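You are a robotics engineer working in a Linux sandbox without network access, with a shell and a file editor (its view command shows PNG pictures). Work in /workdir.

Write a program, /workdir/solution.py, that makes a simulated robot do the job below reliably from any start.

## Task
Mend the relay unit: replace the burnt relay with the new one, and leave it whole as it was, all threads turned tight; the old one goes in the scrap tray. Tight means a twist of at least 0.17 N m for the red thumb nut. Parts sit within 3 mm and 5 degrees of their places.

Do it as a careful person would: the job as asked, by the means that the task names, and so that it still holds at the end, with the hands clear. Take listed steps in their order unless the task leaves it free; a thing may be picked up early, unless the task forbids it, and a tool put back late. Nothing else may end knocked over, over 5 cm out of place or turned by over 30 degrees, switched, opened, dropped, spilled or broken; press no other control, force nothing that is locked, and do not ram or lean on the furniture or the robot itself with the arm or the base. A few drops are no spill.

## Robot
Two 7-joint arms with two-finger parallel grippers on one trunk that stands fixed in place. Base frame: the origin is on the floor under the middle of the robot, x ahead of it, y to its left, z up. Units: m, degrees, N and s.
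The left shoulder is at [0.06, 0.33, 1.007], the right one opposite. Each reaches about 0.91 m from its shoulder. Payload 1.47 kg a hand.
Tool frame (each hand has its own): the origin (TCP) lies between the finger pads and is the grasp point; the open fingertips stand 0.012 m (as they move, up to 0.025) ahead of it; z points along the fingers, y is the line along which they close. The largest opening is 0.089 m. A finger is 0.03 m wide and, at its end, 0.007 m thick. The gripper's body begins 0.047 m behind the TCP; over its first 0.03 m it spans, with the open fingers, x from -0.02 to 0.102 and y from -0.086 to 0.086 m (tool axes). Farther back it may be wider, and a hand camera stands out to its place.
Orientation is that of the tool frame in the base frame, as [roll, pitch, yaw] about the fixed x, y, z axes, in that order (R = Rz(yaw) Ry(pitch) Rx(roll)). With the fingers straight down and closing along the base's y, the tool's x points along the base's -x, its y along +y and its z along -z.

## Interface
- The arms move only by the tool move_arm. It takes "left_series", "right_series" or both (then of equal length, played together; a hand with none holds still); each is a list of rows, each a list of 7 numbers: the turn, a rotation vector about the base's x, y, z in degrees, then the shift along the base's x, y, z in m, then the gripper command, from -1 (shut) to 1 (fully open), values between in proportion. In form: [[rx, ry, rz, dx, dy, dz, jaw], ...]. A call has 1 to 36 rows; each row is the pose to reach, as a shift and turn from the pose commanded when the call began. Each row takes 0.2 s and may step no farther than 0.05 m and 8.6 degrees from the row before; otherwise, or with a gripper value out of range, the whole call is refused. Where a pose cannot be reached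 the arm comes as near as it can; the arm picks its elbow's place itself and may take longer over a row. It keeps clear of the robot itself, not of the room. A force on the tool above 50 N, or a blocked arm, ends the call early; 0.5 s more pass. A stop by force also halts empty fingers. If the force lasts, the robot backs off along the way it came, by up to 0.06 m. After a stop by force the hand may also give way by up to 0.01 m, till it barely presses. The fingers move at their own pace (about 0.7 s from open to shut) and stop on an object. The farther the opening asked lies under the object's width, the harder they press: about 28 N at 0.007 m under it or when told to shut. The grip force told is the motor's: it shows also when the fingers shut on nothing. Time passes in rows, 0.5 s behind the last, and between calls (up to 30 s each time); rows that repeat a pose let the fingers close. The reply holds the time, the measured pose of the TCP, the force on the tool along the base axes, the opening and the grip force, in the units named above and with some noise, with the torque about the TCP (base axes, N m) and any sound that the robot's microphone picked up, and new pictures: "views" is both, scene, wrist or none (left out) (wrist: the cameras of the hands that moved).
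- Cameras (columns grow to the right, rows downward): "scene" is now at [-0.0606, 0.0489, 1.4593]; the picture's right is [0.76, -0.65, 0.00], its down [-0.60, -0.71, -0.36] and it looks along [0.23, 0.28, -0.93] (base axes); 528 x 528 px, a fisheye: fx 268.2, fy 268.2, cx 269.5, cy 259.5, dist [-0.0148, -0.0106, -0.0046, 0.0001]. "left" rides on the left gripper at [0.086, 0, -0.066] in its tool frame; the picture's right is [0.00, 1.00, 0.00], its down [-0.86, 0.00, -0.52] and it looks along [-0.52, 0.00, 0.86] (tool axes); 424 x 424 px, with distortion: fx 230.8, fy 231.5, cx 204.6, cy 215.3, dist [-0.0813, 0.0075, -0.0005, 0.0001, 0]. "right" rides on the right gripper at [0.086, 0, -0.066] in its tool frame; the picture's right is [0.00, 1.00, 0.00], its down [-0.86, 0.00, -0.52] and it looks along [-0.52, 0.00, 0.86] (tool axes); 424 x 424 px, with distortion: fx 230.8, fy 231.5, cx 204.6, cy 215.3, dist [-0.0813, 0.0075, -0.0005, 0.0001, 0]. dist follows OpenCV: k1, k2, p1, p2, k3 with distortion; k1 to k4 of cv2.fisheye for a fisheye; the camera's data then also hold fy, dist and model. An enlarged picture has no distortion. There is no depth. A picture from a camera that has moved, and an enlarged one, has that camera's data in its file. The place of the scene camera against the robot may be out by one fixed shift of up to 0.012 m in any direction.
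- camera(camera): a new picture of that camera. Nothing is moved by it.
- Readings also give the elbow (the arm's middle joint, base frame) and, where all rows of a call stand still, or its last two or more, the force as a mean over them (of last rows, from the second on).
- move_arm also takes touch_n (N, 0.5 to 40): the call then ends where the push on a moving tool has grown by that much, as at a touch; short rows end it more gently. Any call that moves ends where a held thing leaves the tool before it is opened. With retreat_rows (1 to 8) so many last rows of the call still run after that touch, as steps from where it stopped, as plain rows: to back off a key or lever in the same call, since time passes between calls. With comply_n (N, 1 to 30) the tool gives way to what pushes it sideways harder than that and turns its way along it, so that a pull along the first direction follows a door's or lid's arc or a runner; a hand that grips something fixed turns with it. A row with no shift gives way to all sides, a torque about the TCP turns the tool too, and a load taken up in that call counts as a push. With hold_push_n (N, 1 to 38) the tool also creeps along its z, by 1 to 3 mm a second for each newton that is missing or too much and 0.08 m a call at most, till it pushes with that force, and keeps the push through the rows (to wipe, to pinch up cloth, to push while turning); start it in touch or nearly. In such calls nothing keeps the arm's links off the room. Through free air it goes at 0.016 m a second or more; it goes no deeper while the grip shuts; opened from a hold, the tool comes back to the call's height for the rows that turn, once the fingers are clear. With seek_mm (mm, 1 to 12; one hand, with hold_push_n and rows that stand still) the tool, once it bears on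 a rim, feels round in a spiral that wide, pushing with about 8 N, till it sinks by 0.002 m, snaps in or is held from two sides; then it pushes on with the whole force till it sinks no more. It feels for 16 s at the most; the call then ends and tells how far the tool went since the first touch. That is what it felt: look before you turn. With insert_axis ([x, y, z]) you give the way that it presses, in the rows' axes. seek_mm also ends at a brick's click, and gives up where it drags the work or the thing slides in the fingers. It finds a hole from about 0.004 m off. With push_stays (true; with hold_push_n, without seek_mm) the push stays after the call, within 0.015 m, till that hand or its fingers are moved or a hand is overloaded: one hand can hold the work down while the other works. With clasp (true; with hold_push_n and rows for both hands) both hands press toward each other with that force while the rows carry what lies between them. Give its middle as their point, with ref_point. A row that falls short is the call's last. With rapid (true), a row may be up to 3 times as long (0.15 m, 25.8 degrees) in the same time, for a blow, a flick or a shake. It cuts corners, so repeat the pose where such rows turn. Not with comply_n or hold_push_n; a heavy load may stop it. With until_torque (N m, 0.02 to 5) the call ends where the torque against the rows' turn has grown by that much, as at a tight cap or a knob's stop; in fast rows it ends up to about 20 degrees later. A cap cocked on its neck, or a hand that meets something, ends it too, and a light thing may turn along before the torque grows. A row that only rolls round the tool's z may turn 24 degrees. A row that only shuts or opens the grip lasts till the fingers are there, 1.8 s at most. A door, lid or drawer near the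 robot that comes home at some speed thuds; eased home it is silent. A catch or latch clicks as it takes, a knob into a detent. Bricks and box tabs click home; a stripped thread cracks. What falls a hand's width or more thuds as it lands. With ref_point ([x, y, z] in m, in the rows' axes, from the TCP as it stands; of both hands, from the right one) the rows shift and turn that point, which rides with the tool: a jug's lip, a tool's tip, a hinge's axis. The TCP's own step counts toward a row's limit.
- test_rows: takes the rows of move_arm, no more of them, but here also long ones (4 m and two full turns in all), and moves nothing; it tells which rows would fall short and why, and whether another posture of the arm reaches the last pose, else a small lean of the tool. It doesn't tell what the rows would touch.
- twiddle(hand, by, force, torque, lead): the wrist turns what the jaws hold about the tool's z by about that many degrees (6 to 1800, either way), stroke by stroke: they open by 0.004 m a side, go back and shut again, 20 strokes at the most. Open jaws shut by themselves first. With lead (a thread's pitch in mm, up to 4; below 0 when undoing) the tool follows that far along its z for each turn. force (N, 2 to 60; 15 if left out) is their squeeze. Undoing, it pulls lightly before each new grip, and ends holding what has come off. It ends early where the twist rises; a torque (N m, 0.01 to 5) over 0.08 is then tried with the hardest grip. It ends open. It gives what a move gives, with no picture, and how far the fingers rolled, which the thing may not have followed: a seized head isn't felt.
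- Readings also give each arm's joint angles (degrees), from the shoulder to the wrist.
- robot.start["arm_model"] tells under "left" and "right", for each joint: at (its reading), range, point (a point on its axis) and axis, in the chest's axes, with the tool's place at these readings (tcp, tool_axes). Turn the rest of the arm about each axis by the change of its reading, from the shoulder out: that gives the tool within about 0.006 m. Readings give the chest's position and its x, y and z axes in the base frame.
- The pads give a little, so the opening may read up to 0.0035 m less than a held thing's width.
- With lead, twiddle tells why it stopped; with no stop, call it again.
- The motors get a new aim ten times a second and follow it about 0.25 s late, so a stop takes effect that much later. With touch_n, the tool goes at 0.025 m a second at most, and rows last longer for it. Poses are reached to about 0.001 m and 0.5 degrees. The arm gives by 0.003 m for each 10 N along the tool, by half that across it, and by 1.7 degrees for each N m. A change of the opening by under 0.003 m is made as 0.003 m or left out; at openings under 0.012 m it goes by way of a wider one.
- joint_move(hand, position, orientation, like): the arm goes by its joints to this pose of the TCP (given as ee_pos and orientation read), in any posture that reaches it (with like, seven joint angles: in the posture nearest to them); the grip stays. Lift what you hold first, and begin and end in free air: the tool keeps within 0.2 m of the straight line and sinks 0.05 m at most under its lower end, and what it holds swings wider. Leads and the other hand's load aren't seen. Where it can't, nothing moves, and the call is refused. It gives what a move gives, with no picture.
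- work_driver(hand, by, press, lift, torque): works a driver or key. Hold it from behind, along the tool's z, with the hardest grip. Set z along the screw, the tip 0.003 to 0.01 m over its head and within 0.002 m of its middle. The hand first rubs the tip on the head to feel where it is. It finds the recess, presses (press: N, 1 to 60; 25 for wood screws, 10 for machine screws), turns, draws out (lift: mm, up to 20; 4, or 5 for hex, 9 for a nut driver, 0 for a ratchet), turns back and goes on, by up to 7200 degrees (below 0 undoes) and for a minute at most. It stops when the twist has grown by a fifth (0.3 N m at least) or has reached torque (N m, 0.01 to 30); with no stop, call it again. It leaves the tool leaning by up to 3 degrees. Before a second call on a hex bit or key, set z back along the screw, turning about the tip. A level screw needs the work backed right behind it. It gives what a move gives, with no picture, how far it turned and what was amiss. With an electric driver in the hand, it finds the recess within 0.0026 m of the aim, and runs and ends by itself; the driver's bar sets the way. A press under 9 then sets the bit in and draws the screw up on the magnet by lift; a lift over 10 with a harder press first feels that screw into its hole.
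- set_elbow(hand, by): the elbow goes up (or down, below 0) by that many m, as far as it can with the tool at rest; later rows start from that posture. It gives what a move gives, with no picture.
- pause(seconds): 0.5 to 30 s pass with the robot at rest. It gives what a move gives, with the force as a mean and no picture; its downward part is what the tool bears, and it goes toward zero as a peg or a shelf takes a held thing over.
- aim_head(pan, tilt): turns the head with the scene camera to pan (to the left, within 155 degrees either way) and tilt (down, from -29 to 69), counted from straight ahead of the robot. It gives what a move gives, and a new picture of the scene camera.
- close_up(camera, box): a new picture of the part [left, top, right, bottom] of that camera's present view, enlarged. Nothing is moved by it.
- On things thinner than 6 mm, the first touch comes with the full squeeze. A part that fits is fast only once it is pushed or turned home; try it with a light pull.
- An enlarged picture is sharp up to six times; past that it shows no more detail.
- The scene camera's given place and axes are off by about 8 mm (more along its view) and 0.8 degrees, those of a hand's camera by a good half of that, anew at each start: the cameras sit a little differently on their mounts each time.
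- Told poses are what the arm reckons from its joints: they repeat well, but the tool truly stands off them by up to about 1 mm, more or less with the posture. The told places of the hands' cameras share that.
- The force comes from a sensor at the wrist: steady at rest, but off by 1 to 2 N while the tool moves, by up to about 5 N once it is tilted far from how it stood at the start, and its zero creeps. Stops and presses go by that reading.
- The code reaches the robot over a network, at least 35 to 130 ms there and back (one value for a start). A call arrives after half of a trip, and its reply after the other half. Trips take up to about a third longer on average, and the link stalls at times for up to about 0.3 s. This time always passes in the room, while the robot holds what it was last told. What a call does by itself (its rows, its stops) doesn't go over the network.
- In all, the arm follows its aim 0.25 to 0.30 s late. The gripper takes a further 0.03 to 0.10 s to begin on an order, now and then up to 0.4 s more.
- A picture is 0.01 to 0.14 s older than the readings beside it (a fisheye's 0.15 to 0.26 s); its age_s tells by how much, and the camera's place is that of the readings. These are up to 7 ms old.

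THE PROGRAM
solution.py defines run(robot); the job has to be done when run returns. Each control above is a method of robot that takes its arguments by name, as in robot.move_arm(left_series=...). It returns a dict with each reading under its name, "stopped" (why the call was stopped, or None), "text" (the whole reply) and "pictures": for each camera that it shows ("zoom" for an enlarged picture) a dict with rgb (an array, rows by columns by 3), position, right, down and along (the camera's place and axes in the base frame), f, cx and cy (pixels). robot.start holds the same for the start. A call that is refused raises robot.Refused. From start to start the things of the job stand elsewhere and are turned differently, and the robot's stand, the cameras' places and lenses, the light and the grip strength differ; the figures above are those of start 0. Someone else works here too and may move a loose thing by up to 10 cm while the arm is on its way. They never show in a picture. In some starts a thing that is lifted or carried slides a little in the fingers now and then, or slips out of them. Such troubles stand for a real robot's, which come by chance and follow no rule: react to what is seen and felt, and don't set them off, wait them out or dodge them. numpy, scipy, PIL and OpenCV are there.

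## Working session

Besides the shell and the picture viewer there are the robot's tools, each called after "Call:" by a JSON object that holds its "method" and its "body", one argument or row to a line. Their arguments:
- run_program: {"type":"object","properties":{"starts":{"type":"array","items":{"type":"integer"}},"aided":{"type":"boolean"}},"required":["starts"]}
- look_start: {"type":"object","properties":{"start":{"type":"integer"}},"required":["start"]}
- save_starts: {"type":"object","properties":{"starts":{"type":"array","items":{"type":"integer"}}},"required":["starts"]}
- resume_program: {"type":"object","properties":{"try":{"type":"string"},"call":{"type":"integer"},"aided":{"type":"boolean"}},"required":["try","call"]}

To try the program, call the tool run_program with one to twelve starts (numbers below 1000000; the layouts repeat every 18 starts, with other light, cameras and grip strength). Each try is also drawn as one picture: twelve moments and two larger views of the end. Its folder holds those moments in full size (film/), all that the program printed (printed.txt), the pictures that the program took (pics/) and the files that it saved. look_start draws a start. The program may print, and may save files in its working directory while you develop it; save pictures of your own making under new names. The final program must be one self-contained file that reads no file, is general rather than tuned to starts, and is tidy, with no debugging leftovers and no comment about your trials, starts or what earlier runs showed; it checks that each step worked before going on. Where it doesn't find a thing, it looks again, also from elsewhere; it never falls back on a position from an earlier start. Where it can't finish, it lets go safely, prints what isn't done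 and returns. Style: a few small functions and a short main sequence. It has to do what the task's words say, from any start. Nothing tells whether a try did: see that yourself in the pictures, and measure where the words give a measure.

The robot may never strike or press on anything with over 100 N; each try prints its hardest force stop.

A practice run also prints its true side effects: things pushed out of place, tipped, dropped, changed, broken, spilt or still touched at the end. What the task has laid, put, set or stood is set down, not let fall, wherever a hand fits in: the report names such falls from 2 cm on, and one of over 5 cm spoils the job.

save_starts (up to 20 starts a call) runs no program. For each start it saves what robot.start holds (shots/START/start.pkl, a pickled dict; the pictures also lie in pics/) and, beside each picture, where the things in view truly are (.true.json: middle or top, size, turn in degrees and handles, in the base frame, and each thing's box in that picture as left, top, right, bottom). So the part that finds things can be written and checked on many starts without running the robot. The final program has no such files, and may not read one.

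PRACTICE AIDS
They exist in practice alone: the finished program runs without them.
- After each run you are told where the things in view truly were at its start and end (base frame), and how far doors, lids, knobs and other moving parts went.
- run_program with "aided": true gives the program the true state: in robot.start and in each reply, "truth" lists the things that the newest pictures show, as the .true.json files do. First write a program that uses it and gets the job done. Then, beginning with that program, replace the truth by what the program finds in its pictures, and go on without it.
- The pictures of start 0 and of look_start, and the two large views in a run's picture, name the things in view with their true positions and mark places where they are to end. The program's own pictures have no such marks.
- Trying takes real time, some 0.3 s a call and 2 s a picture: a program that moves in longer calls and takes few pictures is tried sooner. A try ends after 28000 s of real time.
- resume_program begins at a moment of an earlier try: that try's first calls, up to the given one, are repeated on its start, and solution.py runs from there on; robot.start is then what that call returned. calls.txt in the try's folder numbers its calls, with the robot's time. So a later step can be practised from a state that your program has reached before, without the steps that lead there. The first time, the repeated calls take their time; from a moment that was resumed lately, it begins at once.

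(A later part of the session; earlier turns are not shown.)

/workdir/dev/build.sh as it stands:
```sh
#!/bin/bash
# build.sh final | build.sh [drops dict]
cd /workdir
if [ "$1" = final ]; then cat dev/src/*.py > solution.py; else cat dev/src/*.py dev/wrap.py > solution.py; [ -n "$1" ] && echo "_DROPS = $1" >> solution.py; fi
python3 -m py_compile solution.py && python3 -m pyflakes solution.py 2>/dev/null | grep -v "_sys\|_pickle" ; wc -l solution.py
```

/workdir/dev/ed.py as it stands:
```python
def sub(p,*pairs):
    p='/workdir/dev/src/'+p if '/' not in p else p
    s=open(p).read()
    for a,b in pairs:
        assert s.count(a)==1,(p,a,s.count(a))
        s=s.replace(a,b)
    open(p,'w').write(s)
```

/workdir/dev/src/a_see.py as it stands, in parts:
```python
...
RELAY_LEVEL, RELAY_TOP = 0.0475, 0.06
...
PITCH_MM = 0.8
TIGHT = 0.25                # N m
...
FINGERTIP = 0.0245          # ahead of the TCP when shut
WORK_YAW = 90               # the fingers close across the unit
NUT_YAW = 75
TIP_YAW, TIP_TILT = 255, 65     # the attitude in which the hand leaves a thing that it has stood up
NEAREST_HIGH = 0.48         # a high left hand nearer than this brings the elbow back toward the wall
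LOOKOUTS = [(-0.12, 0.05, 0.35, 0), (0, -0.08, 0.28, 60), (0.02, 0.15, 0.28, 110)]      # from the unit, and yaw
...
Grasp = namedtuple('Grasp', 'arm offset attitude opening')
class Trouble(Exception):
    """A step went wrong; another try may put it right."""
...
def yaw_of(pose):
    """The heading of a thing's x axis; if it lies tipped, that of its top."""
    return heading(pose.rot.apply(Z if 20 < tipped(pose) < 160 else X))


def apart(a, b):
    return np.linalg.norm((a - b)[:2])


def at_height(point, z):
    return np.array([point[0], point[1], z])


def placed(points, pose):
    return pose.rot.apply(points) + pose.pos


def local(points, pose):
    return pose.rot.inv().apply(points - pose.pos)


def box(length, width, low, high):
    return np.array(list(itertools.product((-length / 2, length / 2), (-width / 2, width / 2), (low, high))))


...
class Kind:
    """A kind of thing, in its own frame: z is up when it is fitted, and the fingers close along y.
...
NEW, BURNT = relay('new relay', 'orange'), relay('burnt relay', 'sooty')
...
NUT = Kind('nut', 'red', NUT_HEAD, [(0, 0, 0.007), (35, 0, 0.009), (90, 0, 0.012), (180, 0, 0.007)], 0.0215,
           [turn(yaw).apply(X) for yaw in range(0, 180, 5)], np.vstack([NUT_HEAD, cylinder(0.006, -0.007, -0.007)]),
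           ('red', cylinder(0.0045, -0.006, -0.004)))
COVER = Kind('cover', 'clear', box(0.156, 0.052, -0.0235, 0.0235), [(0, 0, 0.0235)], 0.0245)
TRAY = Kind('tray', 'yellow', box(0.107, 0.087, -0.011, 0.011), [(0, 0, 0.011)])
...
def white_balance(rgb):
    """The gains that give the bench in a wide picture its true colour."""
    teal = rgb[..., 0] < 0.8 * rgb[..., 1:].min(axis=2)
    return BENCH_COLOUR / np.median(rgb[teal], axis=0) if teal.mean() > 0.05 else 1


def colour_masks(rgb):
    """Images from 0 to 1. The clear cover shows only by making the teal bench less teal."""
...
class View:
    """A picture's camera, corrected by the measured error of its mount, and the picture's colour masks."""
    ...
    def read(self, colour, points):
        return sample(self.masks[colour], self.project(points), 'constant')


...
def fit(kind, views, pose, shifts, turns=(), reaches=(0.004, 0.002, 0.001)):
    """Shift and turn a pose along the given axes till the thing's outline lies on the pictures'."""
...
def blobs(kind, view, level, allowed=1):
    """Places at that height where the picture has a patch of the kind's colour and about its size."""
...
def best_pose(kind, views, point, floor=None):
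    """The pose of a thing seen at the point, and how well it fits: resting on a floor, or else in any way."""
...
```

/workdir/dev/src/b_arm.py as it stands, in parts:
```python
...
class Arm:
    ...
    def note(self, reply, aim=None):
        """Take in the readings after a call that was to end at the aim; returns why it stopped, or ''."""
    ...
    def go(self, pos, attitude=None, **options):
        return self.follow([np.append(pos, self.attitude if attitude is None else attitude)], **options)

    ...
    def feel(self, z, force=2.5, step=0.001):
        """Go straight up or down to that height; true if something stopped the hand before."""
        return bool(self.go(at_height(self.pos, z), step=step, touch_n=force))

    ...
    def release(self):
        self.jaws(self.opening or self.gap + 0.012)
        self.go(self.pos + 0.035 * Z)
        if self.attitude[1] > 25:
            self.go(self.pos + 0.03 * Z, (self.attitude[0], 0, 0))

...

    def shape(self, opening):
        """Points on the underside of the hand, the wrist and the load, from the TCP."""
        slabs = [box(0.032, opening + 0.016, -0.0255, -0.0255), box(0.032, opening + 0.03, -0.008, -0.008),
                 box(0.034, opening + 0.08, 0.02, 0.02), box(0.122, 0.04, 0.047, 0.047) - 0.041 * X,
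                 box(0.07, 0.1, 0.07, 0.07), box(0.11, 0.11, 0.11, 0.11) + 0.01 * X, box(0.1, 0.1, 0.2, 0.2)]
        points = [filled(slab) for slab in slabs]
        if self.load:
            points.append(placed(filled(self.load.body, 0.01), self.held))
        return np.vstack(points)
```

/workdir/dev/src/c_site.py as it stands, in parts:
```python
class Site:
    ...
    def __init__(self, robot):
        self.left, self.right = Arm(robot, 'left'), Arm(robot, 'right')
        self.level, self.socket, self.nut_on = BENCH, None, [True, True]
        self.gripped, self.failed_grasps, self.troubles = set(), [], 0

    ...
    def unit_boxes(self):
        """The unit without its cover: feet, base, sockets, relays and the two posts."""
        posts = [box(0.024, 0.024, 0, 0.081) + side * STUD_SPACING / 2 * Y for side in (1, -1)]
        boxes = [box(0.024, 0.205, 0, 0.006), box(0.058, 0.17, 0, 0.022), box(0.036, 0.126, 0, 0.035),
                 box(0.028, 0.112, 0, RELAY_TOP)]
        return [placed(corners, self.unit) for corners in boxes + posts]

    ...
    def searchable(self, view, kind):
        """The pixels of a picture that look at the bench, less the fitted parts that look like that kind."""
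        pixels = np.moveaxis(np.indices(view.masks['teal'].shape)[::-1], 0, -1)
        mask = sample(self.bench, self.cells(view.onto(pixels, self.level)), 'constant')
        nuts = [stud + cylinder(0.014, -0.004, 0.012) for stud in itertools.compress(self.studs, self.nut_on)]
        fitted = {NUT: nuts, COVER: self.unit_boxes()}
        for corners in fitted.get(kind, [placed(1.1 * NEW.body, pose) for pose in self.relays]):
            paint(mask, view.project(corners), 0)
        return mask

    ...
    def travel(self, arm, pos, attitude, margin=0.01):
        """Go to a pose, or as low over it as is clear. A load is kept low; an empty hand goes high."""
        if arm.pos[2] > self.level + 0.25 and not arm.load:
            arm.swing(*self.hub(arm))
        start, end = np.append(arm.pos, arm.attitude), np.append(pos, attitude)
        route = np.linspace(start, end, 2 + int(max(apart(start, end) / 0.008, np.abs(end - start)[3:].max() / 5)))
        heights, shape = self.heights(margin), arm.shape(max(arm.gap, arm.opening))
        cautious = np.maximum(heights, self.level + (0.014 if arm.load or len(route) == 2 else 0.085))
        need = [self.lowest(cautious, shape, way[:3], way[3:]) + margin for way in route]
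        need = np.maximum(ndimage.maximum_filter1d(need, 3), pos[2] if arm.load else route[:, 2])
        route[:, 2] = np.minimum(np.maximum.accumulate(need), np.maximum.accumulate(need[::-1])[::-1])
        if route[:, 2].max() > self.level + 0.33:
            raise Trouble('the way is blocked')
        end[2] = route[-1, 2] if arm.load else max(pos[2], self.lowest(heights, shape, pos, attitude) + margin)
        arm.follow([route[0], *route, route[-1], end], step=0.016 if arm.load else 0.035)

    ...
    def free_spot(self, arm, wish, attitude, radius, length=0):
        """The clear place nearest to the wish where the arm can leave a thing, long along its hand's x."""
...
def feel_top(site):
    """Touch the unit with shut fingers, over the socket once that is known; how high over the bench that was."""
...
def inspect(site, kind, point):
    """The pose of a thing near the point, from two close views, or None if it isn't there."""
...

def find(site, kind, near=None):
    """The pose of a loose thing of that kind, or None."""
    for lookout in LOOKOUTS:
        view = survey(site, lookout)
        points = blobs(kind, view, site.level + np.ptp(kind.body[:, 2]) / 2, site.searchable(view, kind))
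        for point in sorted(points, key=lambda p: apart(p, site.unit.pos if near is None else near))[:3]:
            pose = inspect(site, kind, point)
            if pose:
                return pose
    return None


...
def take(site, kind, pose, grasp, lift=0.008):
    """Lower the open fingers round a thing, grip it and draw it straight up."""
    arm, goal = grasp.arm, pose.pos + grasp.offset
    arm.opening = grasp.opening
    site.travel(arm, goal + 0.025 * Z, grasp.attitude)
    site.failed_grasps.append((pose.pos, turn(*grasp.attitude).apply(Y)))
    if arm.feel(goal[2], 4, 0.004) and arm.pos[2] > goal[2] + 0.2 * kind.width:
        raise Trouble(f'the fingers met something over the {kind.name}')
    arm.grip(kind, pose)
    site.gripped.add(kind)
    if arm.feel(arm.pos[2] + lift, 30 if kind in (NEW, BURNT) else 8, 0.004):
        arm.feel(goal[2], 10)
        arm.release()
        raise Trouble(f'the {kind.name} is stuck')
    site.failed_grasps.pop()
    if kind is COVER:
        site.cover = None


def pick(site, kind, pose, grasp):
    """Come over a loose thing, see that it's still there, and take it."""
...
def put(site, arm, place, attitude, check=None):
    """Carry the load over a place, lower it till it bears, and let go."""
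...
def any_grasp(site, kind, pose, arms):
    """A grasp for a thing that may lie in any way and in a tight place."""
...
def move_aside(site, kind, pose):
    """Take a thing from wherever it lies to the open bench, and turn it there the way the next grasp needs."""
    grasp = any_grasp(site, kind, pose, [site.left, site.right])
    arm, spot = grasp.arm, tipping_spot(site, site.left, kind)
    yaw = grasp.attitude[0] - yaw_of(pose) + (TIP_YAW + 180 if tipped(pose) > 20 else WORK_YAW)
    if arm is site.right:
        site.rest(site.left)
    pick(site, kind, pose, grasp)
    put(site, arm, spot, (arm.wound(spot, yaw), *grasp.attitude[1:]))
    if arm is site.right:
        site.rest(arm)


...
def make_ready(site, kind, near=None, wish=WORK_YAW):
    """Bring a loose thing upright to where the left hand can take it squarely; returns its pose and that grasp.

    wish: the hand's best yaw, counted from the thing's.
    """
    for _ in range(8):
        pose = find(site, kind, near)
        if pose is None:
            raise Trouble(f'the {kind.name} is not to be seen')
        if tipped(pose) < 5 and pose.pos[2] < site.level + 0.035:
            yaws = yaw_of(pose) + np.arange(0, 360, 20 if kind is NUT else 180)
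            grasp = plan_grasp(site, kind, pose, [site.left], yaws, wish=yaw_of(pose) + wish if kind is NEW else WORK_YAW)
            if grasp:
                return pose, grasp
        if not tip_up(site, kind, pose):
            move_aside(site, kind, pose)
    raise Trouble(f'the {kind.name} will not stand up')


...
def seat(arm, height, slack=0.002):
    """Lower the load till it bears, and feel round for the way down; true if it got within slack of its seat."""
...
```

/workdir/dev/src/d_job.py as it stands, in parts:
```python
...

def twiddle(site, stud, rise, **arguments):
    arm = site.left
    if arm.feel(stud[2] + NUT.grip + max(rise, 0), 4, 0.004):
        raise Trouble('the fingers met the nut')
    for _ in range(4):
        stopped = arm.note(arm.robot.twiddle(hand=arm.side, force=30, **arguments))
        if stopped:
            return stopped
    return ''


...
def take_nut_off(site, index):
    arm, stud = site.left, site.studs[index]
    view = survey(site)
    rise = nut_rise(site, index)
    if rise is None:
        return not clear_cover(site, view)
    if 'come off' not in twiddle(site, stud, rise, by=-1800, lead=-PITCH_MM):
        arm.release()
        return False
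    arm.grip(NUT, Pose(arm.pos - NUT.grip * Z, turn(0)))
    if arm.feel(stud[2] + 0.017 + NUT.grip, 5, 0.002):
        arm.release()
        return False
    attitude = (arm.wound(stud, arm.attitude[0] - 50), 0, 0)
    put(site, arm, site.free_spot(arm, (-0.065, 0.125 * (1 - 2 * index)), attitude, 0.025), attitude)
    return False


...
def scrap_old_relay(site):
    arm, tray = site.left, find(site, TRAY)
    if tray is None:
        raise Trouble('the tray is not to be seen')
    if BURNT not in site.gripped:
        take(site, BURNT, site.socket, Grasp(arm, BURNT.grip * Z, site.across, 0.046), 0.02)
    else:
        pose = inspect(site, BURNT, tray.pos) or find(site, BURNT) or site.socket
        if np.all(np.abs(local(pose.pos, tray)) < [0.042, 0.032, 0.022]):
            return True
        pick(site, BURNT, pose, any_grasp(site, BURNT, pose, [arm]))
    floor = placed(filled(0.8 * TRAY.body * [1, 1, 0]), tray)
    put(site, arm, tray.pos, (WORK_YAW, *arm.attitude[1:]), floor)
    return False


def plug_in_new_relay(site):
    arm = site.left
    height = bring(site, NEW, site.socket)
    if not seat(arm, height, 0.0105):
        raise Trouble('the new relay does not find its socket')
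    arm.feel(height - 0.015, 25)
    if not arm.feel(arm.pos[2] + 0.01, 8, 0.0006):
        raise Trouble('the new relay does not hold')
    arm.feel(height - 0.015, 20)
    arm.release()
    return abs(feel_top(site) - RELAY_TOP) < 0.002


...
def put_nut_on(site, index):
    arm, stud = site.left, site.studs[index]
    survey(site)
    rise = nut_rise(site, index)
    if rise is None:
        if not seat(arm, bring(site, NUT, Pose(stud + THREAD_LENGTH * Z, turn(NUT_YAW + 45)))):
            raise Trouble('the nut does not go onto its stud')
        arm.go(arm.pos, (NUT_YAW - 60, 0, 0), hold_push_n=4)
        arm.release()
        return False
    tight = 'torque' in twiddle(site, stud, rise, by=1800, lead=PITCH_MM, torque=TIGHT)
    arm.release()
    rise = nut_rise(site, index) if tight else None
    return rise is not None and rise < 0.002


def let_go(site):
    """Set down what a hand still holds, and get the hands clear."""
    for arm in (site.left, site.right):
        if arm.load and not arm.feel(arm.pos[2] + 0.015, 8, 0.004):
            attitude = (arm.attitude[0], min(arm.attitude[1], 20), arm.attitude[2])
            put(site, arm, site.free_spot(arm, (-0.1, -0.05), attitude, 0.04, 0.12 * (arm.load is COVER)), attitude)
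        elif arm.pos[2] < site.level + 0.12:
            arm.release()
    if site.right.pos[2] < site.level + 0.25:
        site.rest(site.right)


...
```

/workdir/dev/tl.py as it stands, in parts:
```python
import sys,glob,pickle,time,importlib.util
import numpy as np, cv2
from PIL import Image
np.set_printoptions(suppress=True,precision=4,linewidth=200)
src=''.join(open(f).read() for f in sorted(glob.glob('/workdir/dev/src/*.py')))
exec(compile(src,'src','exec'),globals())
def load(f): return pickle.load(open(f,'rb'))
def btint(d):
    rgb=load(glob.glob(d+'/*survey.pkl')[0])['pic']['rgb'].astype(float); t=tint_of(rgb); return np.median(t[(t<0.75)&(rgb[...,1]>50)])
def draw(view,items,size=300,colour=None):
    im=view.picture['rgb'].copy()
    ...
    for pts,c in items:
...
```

View /workdir/dev/m.png

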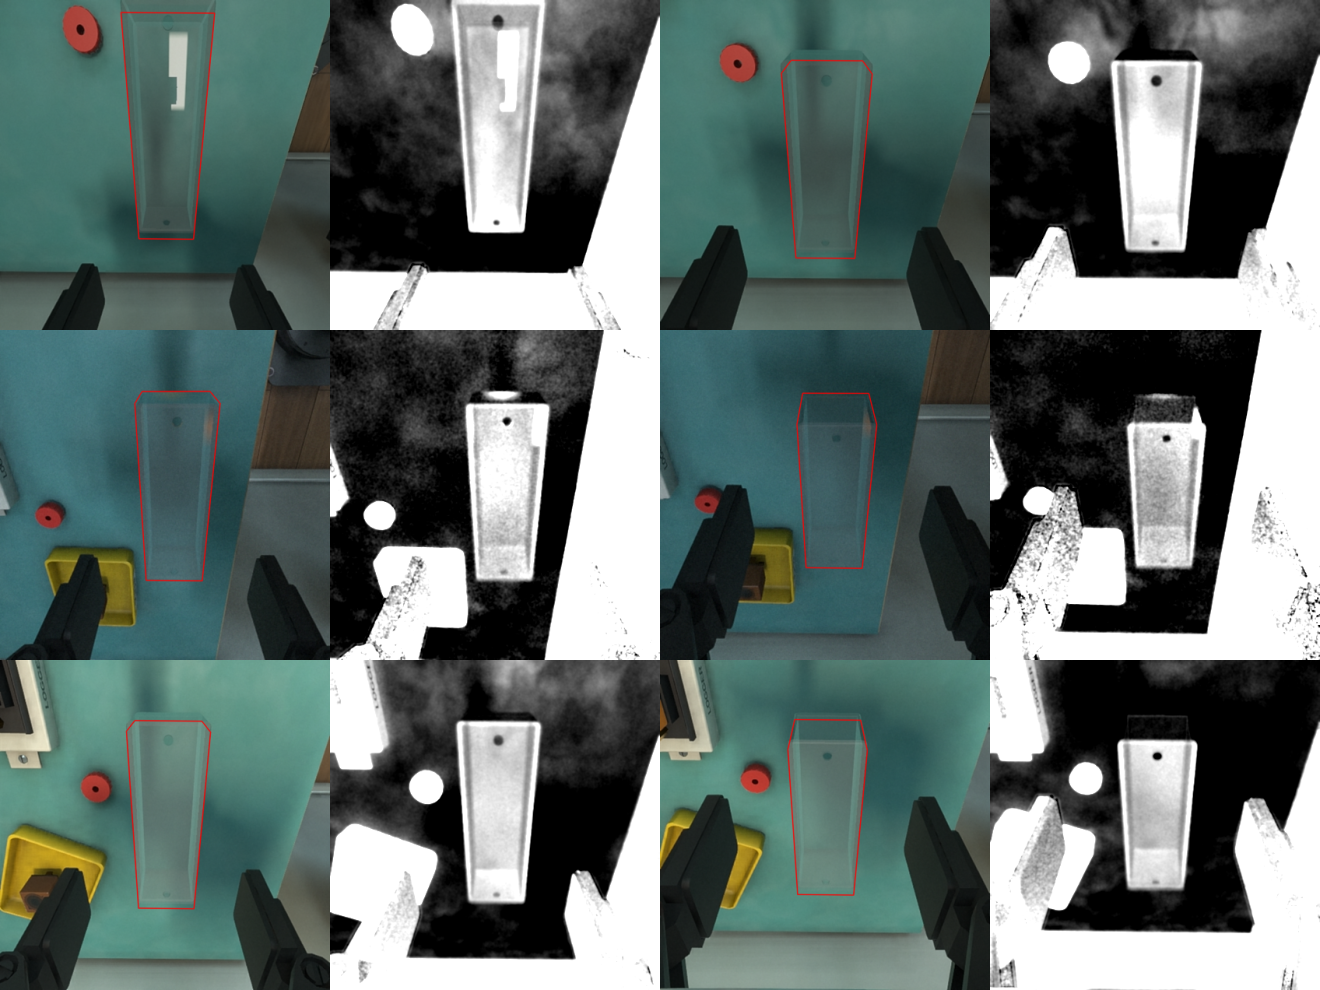

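```bash
cd /workdir/dev; python3 - <<'E'
from ed import sub
sub('a_see.py',
("COVER = Kind('cover', 'clear', box(0.156, 0.052, -0.0235, 0.0235), [(0, 0, 0.0235)], 0.0245)",
"COVER = Kind('cover', 'clear', box(0.156, 0.052, 0.0225, 0.0235), [(0, 0, 0.0235)], 0.0245,\n             body=box(0.156, 0.052, -0.0235, 0.0235))"))
E
cd ..; cat > dev/t_x.py <<'E'
from tl import *
import re
ims=[]
for d in sorted(glob.glob('runs/011_*')+glob.glob('runs/010_*')+glob.glob('runs/009_*')):
    L=open(d+'/log.txt').read().split('\n'); gains=1; pics=[]; last=None
    for i,l in enumerate(L):
        m=re.match(r'(\d+) t\S+ look<(\w+)',l)
        if m:
            D=load(f'{d}/{int(m[1]):04d}_{m[2]}.pkl')
            if m[2] in('survey','find_nuts'): gains=white_balance(D['pic']['rgb'])
            pics=pics+[D] if m[2]=='inspect' else []
        m=re.search(r'# (best_pose|fit) cover -> \(P\(\[([^\]]*)\],yaw (-?\d+),tip (\d+)\),([-\d.]+)',l)
        if m:
            pos=np.array(eval(m[2])); P=pics[-2:] or [D]
            if np.linalg.norm(P[0]['pic']['position']-P[0]['arms']['left']['pos'])>0.12: continue
            views=[View(D['pic'],D['arms']['left']['mount'],colour_masks(gains*D['pic']['rgb'])) for D in P]
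            T=[t for t in D['truth'] if 'clear' in t['name']][0]
            if m[1]=='fit': pose,score=fit(COVER,views,last,[X,Y],(),(0.006,0.003,0.001))
            else:
                near=blobs(COVER,views[0],pos[2])
                if not near: print('no blob'); continue
                pose,score=best_pose(COVER,views,min(near,key=lambda p:apart(p,pos)),0.74); last=pose
            print(d[5:],m[1],'old',((pos-T['centre'])[:2]*1e3).round(1),m[5],'new',((pose.pos-T['centre'])[:2]*1e3).round(1),round(score,2),round((yaw_of(pose)-T['yaw']+90)%180-90,1))
E
python3 dev/t_x.py
```

```text
010_start11 best_pose old [0.5 2.1] 0.5413 new [0.5 1.8] 0.61 -0.1
010_start11 fit old [0.6 1.3] 0.5884 new [0.6 0.3] 0.61 -0.1
010_start15 best_pose old [ 0.  -1.4] 0.5378 new [-0.  -1.5] 0.62 -0.1
010_start15 fit old [ 0.  -2.8] 0.5978 new [-0.  -2.8] 0.63 -0.1
010_start3 best_pose old [0.8 1. ] 0.5254 new [0.8 1.3] 0.58 0.0
010_start3 fit old [0.6 1. ] 0.5715 new [0.7 0.6] 0.57 0.0
010_start5 best_pose old [-0.1  7.2] 0.4757 new [-0.1  0.3] 0.54 -0.2
010_start5 fit old [-0.1  0.3] 0.6148 new [-0.1  0.3] 0.6 -0.2
010_start5 best_pose old [-1.2 20.5] 0.4858 new [-1.2 20.5] 0.48 0.2
010_start5 best_pose old [-0.4  0. ] 0.6029 new [-1.2 21.6] 0.46 0.2
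010_start5 best_pose old [-1.2 21.5] 0.4781 new [-1.2 21.6] 0.47 0.2
010_start5 best_pose old [-1.3 21.9] 0.4737 new [-1.3 21.8] 0.47 0.2
010_start5 best_pose old [-1.3 22.5] 0.4795 new [-1.3 22.5] 0.47 0.2
010_start5 best_pose old [-0.5  0.3] 0.6097 new [-1.3 21.6] 0.47 0.2
010_start5 best_pose old [-1.1 21.1] 0.4753 new [-1.2 23.4] 0.47 0.2
010_start5 best_pose old [-0.4  0. ] 0.6029 new [-1.3 22. ] 0.47 0.2
010_start5 best_pose old [-0.5  0.1] 0.6037 new [-1.3 21.2] 0.47 0.1
010_start5 best_pose old [-0.3  0.3] 0.6124 new [-1.1 21.4] 0.47 0.2
010_start5 best_pose old [-1.2 22.3] 0.4739 new [-1.2 22.1] 0.47 0.2
010_start8 best_pose old [0.9 1.2] 0.5235 new [0.9 0.6] 0.59 -0.2
010_start8 fit old [0.6 0.1] 0.6073 new [0.6 0. ] 0.62 -0.2
010_start9 best_pose old [-1.2  0. ] 0.5303 new [-1.2 -0.1] 0.6 -0.2
010_start9 fit old [-1.2  4. ] 0.5821 new [-1.2 -0.5] 0.65 -0.2
011_start18 best_pose old [0.2 5. ] 0.4363 new [ 0.2 -0.6] 0.52 0.1
011_start18 fit old [0.2 0.1] 0.5768 new [0.2 0. ] 0.58 0.1
011_start19 best_pose old [0.7 7.9] 0.4485 new [ 0.7 -0.5] 0.57 -0.2
011_start19 fit old [ 0.5 -0.4] 0.6222 new [ 0.5 -0.4] 0.62 -0.2
011_start20 best_pose old [2.5 6.4] 0.4267 new [ 2.3 -0.3] 0.51 -0.0
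011_start20 fit old [ 2.2 -0.9] 0.5627 new [ 2.1 -0.9] 0.5 -0.0
011_start22 best_pose old [0.1 7.5] 0.4694 new [ 0.2 -0.5] 0.62 0.0
011_start22 fit old [-0.1 -0.5] 0.6307 new [-0.1 -0.5] 0.65 0.0
011_start24 best_pose old [0.5 7.8] 0.4876 new [ 0.5 -0.5] 0.61 -0.0
011_start24 fit old [ 0.4 -0.5] 0.6150 new [ 0.4 -0.6] 0.62 -0.0
011_start25 best_pose old [-0.1  6.1] 0.4453 new [-0.1 -1.4] 0.57 0.3
011_start25 fit old [ 0.1 -1.4] 0.6093 new [ 0.2 -1.3] 0.61 0.3
011_start31 best_pose old [0.3 1.7] 0.5413 new [0.2 0.1] 0.6 0.2
011_start31 fit old [ 0.5 -0.6] 0.6006 new [ 0.5 -0.7] 0.63 0.2
011_start32 best_pose old [-0.4 -0.9] 0.4830 new [-0.3 -1. ] 0.6 -0.1
011_start32 fit old [-0.3  4.9] 0.5297 new [-0.2 -0.8] 0.63 -0.1
011_start34 best_pose old [-0.3  6.6] 0.4877 new [-0.2  0.2] 0.59 0.1
011_start34 fit old [-0.2  0.7] 0.6422 new [-0.2  0.7] 0.62 0.1
011_start35 best_pose old [1.5 5.3] 0.5153 new [ 1.5 -0.9] 0.62 -0.2
011_start35 fit old [ 1.5 -0.6] 0.6227 new [ 1.5 -0.6] 0.6 -0.2
```

```bash
cd /workdir/dev; python3 - <<'E'
from ed import sub
sub('b_arm.py',
('''    def shape(self, opening):
        """Points on the underside of the hand, the wrist and the load, from the TCP."""
''','''    def shape(self, opening, loaded=False):
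        """Points on the underside of the hand and the wrist, and of the load if asked, from the TCP."""
'''),
('''        if self.load:
            points.append''','''        if loaded and self.load:
            points.append'''))
sub('c_site.py',
("arm.shape(max(arm.gap, arm.opening))","arm.shape(max(arm.gap, arm.opening), loaded=True)"),
("self.gripped, self.failed_grasps, self.troubles = set(), [], 0","self.failed_grasps, self.troubles = [], 0"),
("    site.gripped.add(kind)\n",""),
('''        fitted = {NUT: nuts, COVER: self.unit_boxes()}
        for corners in fitted.get(kind, [placed(1.1 * NEW.body, pose) for pose in self.relays]):
''','''        relays = [placed(1.1 * NEW.body, pose) for pose in self.relays]
        cover = [placed(COVER.body, self.cover)] if self.cover else []
        for corners in {NUT: nuts, COVER: self.unit_boxes(), BURNT: relays + cover}.get(kind, relays):
'''),
('''def find(site, kind, near=None):
    """The pose of a loose thing of that kind, or None."""
''','''def find(site, kind, near=None):
    """The pose of a loose thing of that kind."""
'''),
('''                return pose
    return None


# ---------------------------------------------------------------- picking''','''                return pose
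    raise Trouble(f'the {kind.name} is not to be seen')


# ---------------------------------------------------------------- picking'''),
('''        if pose is None:
            raise Trouble(f'the {kind.name} is not to be seen')
        if tipped''','''        if tipped'''))
sub('d_job.py',
('''def twiddle(site, stud, rise, **arguments):
    arm = site.left
    if arm.feel(stud[2] + NUT.grip + max(rise, 0), 4, 0.004):
        raise Trouble('the fingers met the nut')
    for _ in range(4):
        stopped = arm.note(arm.robot.twiddle(hand=arm.side, force=30, **arguments))
''','''def twiddle(site, stud, rise, yaw, by, **options):
    """Turn a nut in runs that each begin at that yaw, till something stops it; returns what that was."""
    arm, seated = site.left, stud[2] + NUT.grip
    if arm.feel(seated + max(rise, 0), 4, 0.004):
        raise Trouble('the fingers met the nut')
    for _ in range(3600 // abs(by)):
        arm.go(at_height(stud, max(arm.pos[2], seated)), (yaw, 0, 0))
        lead = PITCH_MM if by > 0 else -PITCH_MM
        stopped = arm.note(arm.robot.twiddle(hand=arm.side, by=by, force=30, lead=lead, **options))
'''),
("twiddle(site, stud, rise, by=-1800, lead=-PITCH_MM)","twiddle(site, stud, rise, NUT_YAW, -900)"),
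("twiddle(site, stud, rise, by=1800, lead=PITCH_MM, torque=TIGHT)","twiddle(site, stud, rise, NUT_YAW + NUT_RUN, NUT_RUN, torque=TIGHT)"),
('''    if tray is None:
        raise Trouble('the tray is not to be seen')
    if BURNT not in site.gripped:
        take(site, BURNT, site.socket, Grasp(arm, BURNT.grip * Z, site.across, 0.046), 0.02)
    else:
        pose = inspect(site, BURNT, tray.pos) or find(site, BURNT) or site.socket
        if np.all(np.abs(local(pose.pos, tray)) < [0.042, 0.032, 0.022]):
            return True
        pick(site, BURNT, pose, any_grasp(site, BURNT, pose, [arm]))
''','''    pose = inspect(site, BURNT, tray.pos)
    if pose is None and abs(feel_top(site) - RELAY_TOP) < 0.003:
        take(site, BURNT, site.socket, Grasp(arm, BURNT.grip * Z, site.across, 0.046), 0.02)
    else:
        pose = pose or find(site, BURNT)
        if np.all(np.abs(local(pose.pos, tray)) < [0.042, 0.032, 0.022]):
            return True
        pick(site, BURNT, pose, any_grasp(site, BURNT, pose, [arm]))
'''),
("seat(arm, height, 0.0105)","seat(arm, height, 0.008)"),
('''def let_go(site):
    """Set down what a hand still holds, and get the hands clear."""
    for arm in (site.left, site.right):
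        if arm.load and not arm.feel(arm.pos[2] + 0.015, 8, 0.004):
            attitude = (arm.attitude[0], min(arm.attitude[1], 20), arm.attitude[2])
            put(site, arm, site.free_spot(arm, (-0.1, -0.05), attitude, 0.04, 0.12 * (arm.load is COVER)), attitude)
''','''def set_down(site, arm):
    """Put the load on a free place, or failing that on whatever lies under it."""
    attitude = (arm.attitude[0], min(arm.attitude[1], 20), arm.attitude[2])
    try:
        put(site, arm, site.free_spot(arm, (-0.1, -0.05), attitude, 0.03, 0.12 * (arm.load is COVER)), attitude)
    except Trouble:
        if arm.load:
            arm.feel(site.level + FINGERTIP, step=0.002)
        arm.release()


def let_go(site):
    """Set down what a hand still holds, unless it's stuck, and get the hands clear."""
    for arm in (site.left, site.right):
        if arm.load and not arm.feel(arm.pos[2] + 0.015, 8, 0.004):
            set_down(site, arm)
'''))
sub('a_see.py',("NUT_YAW = 75\n","NUT_YAW = 75\nNUT_RUN = 225               # tightening farther at one go winds the wrist up and swings the elbow toward the wall\n"))
E
cd ..; dev/build.sh
```

```text
1183 solution.py
```

```bash
cd /workdir/dev; python3 - <<'E'
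from ed import sub
sub('d_job.py',
('''    pose = inspect(site, BURNT, tray.pos)
    if pose is None and abs(feel_top(site) - RELAY_TOP) < 0.003:
''','''    if abs(feel_top(site) - RELAY_TOP) < 0.003:
'''),
("pose = pose or find(site, BURNT)","pose = inspect(site, BURNT, tray.pos) or find(site, BURNT)"))
E
cd ..; dev/build.sh
```

```text
1182 solution.py
```

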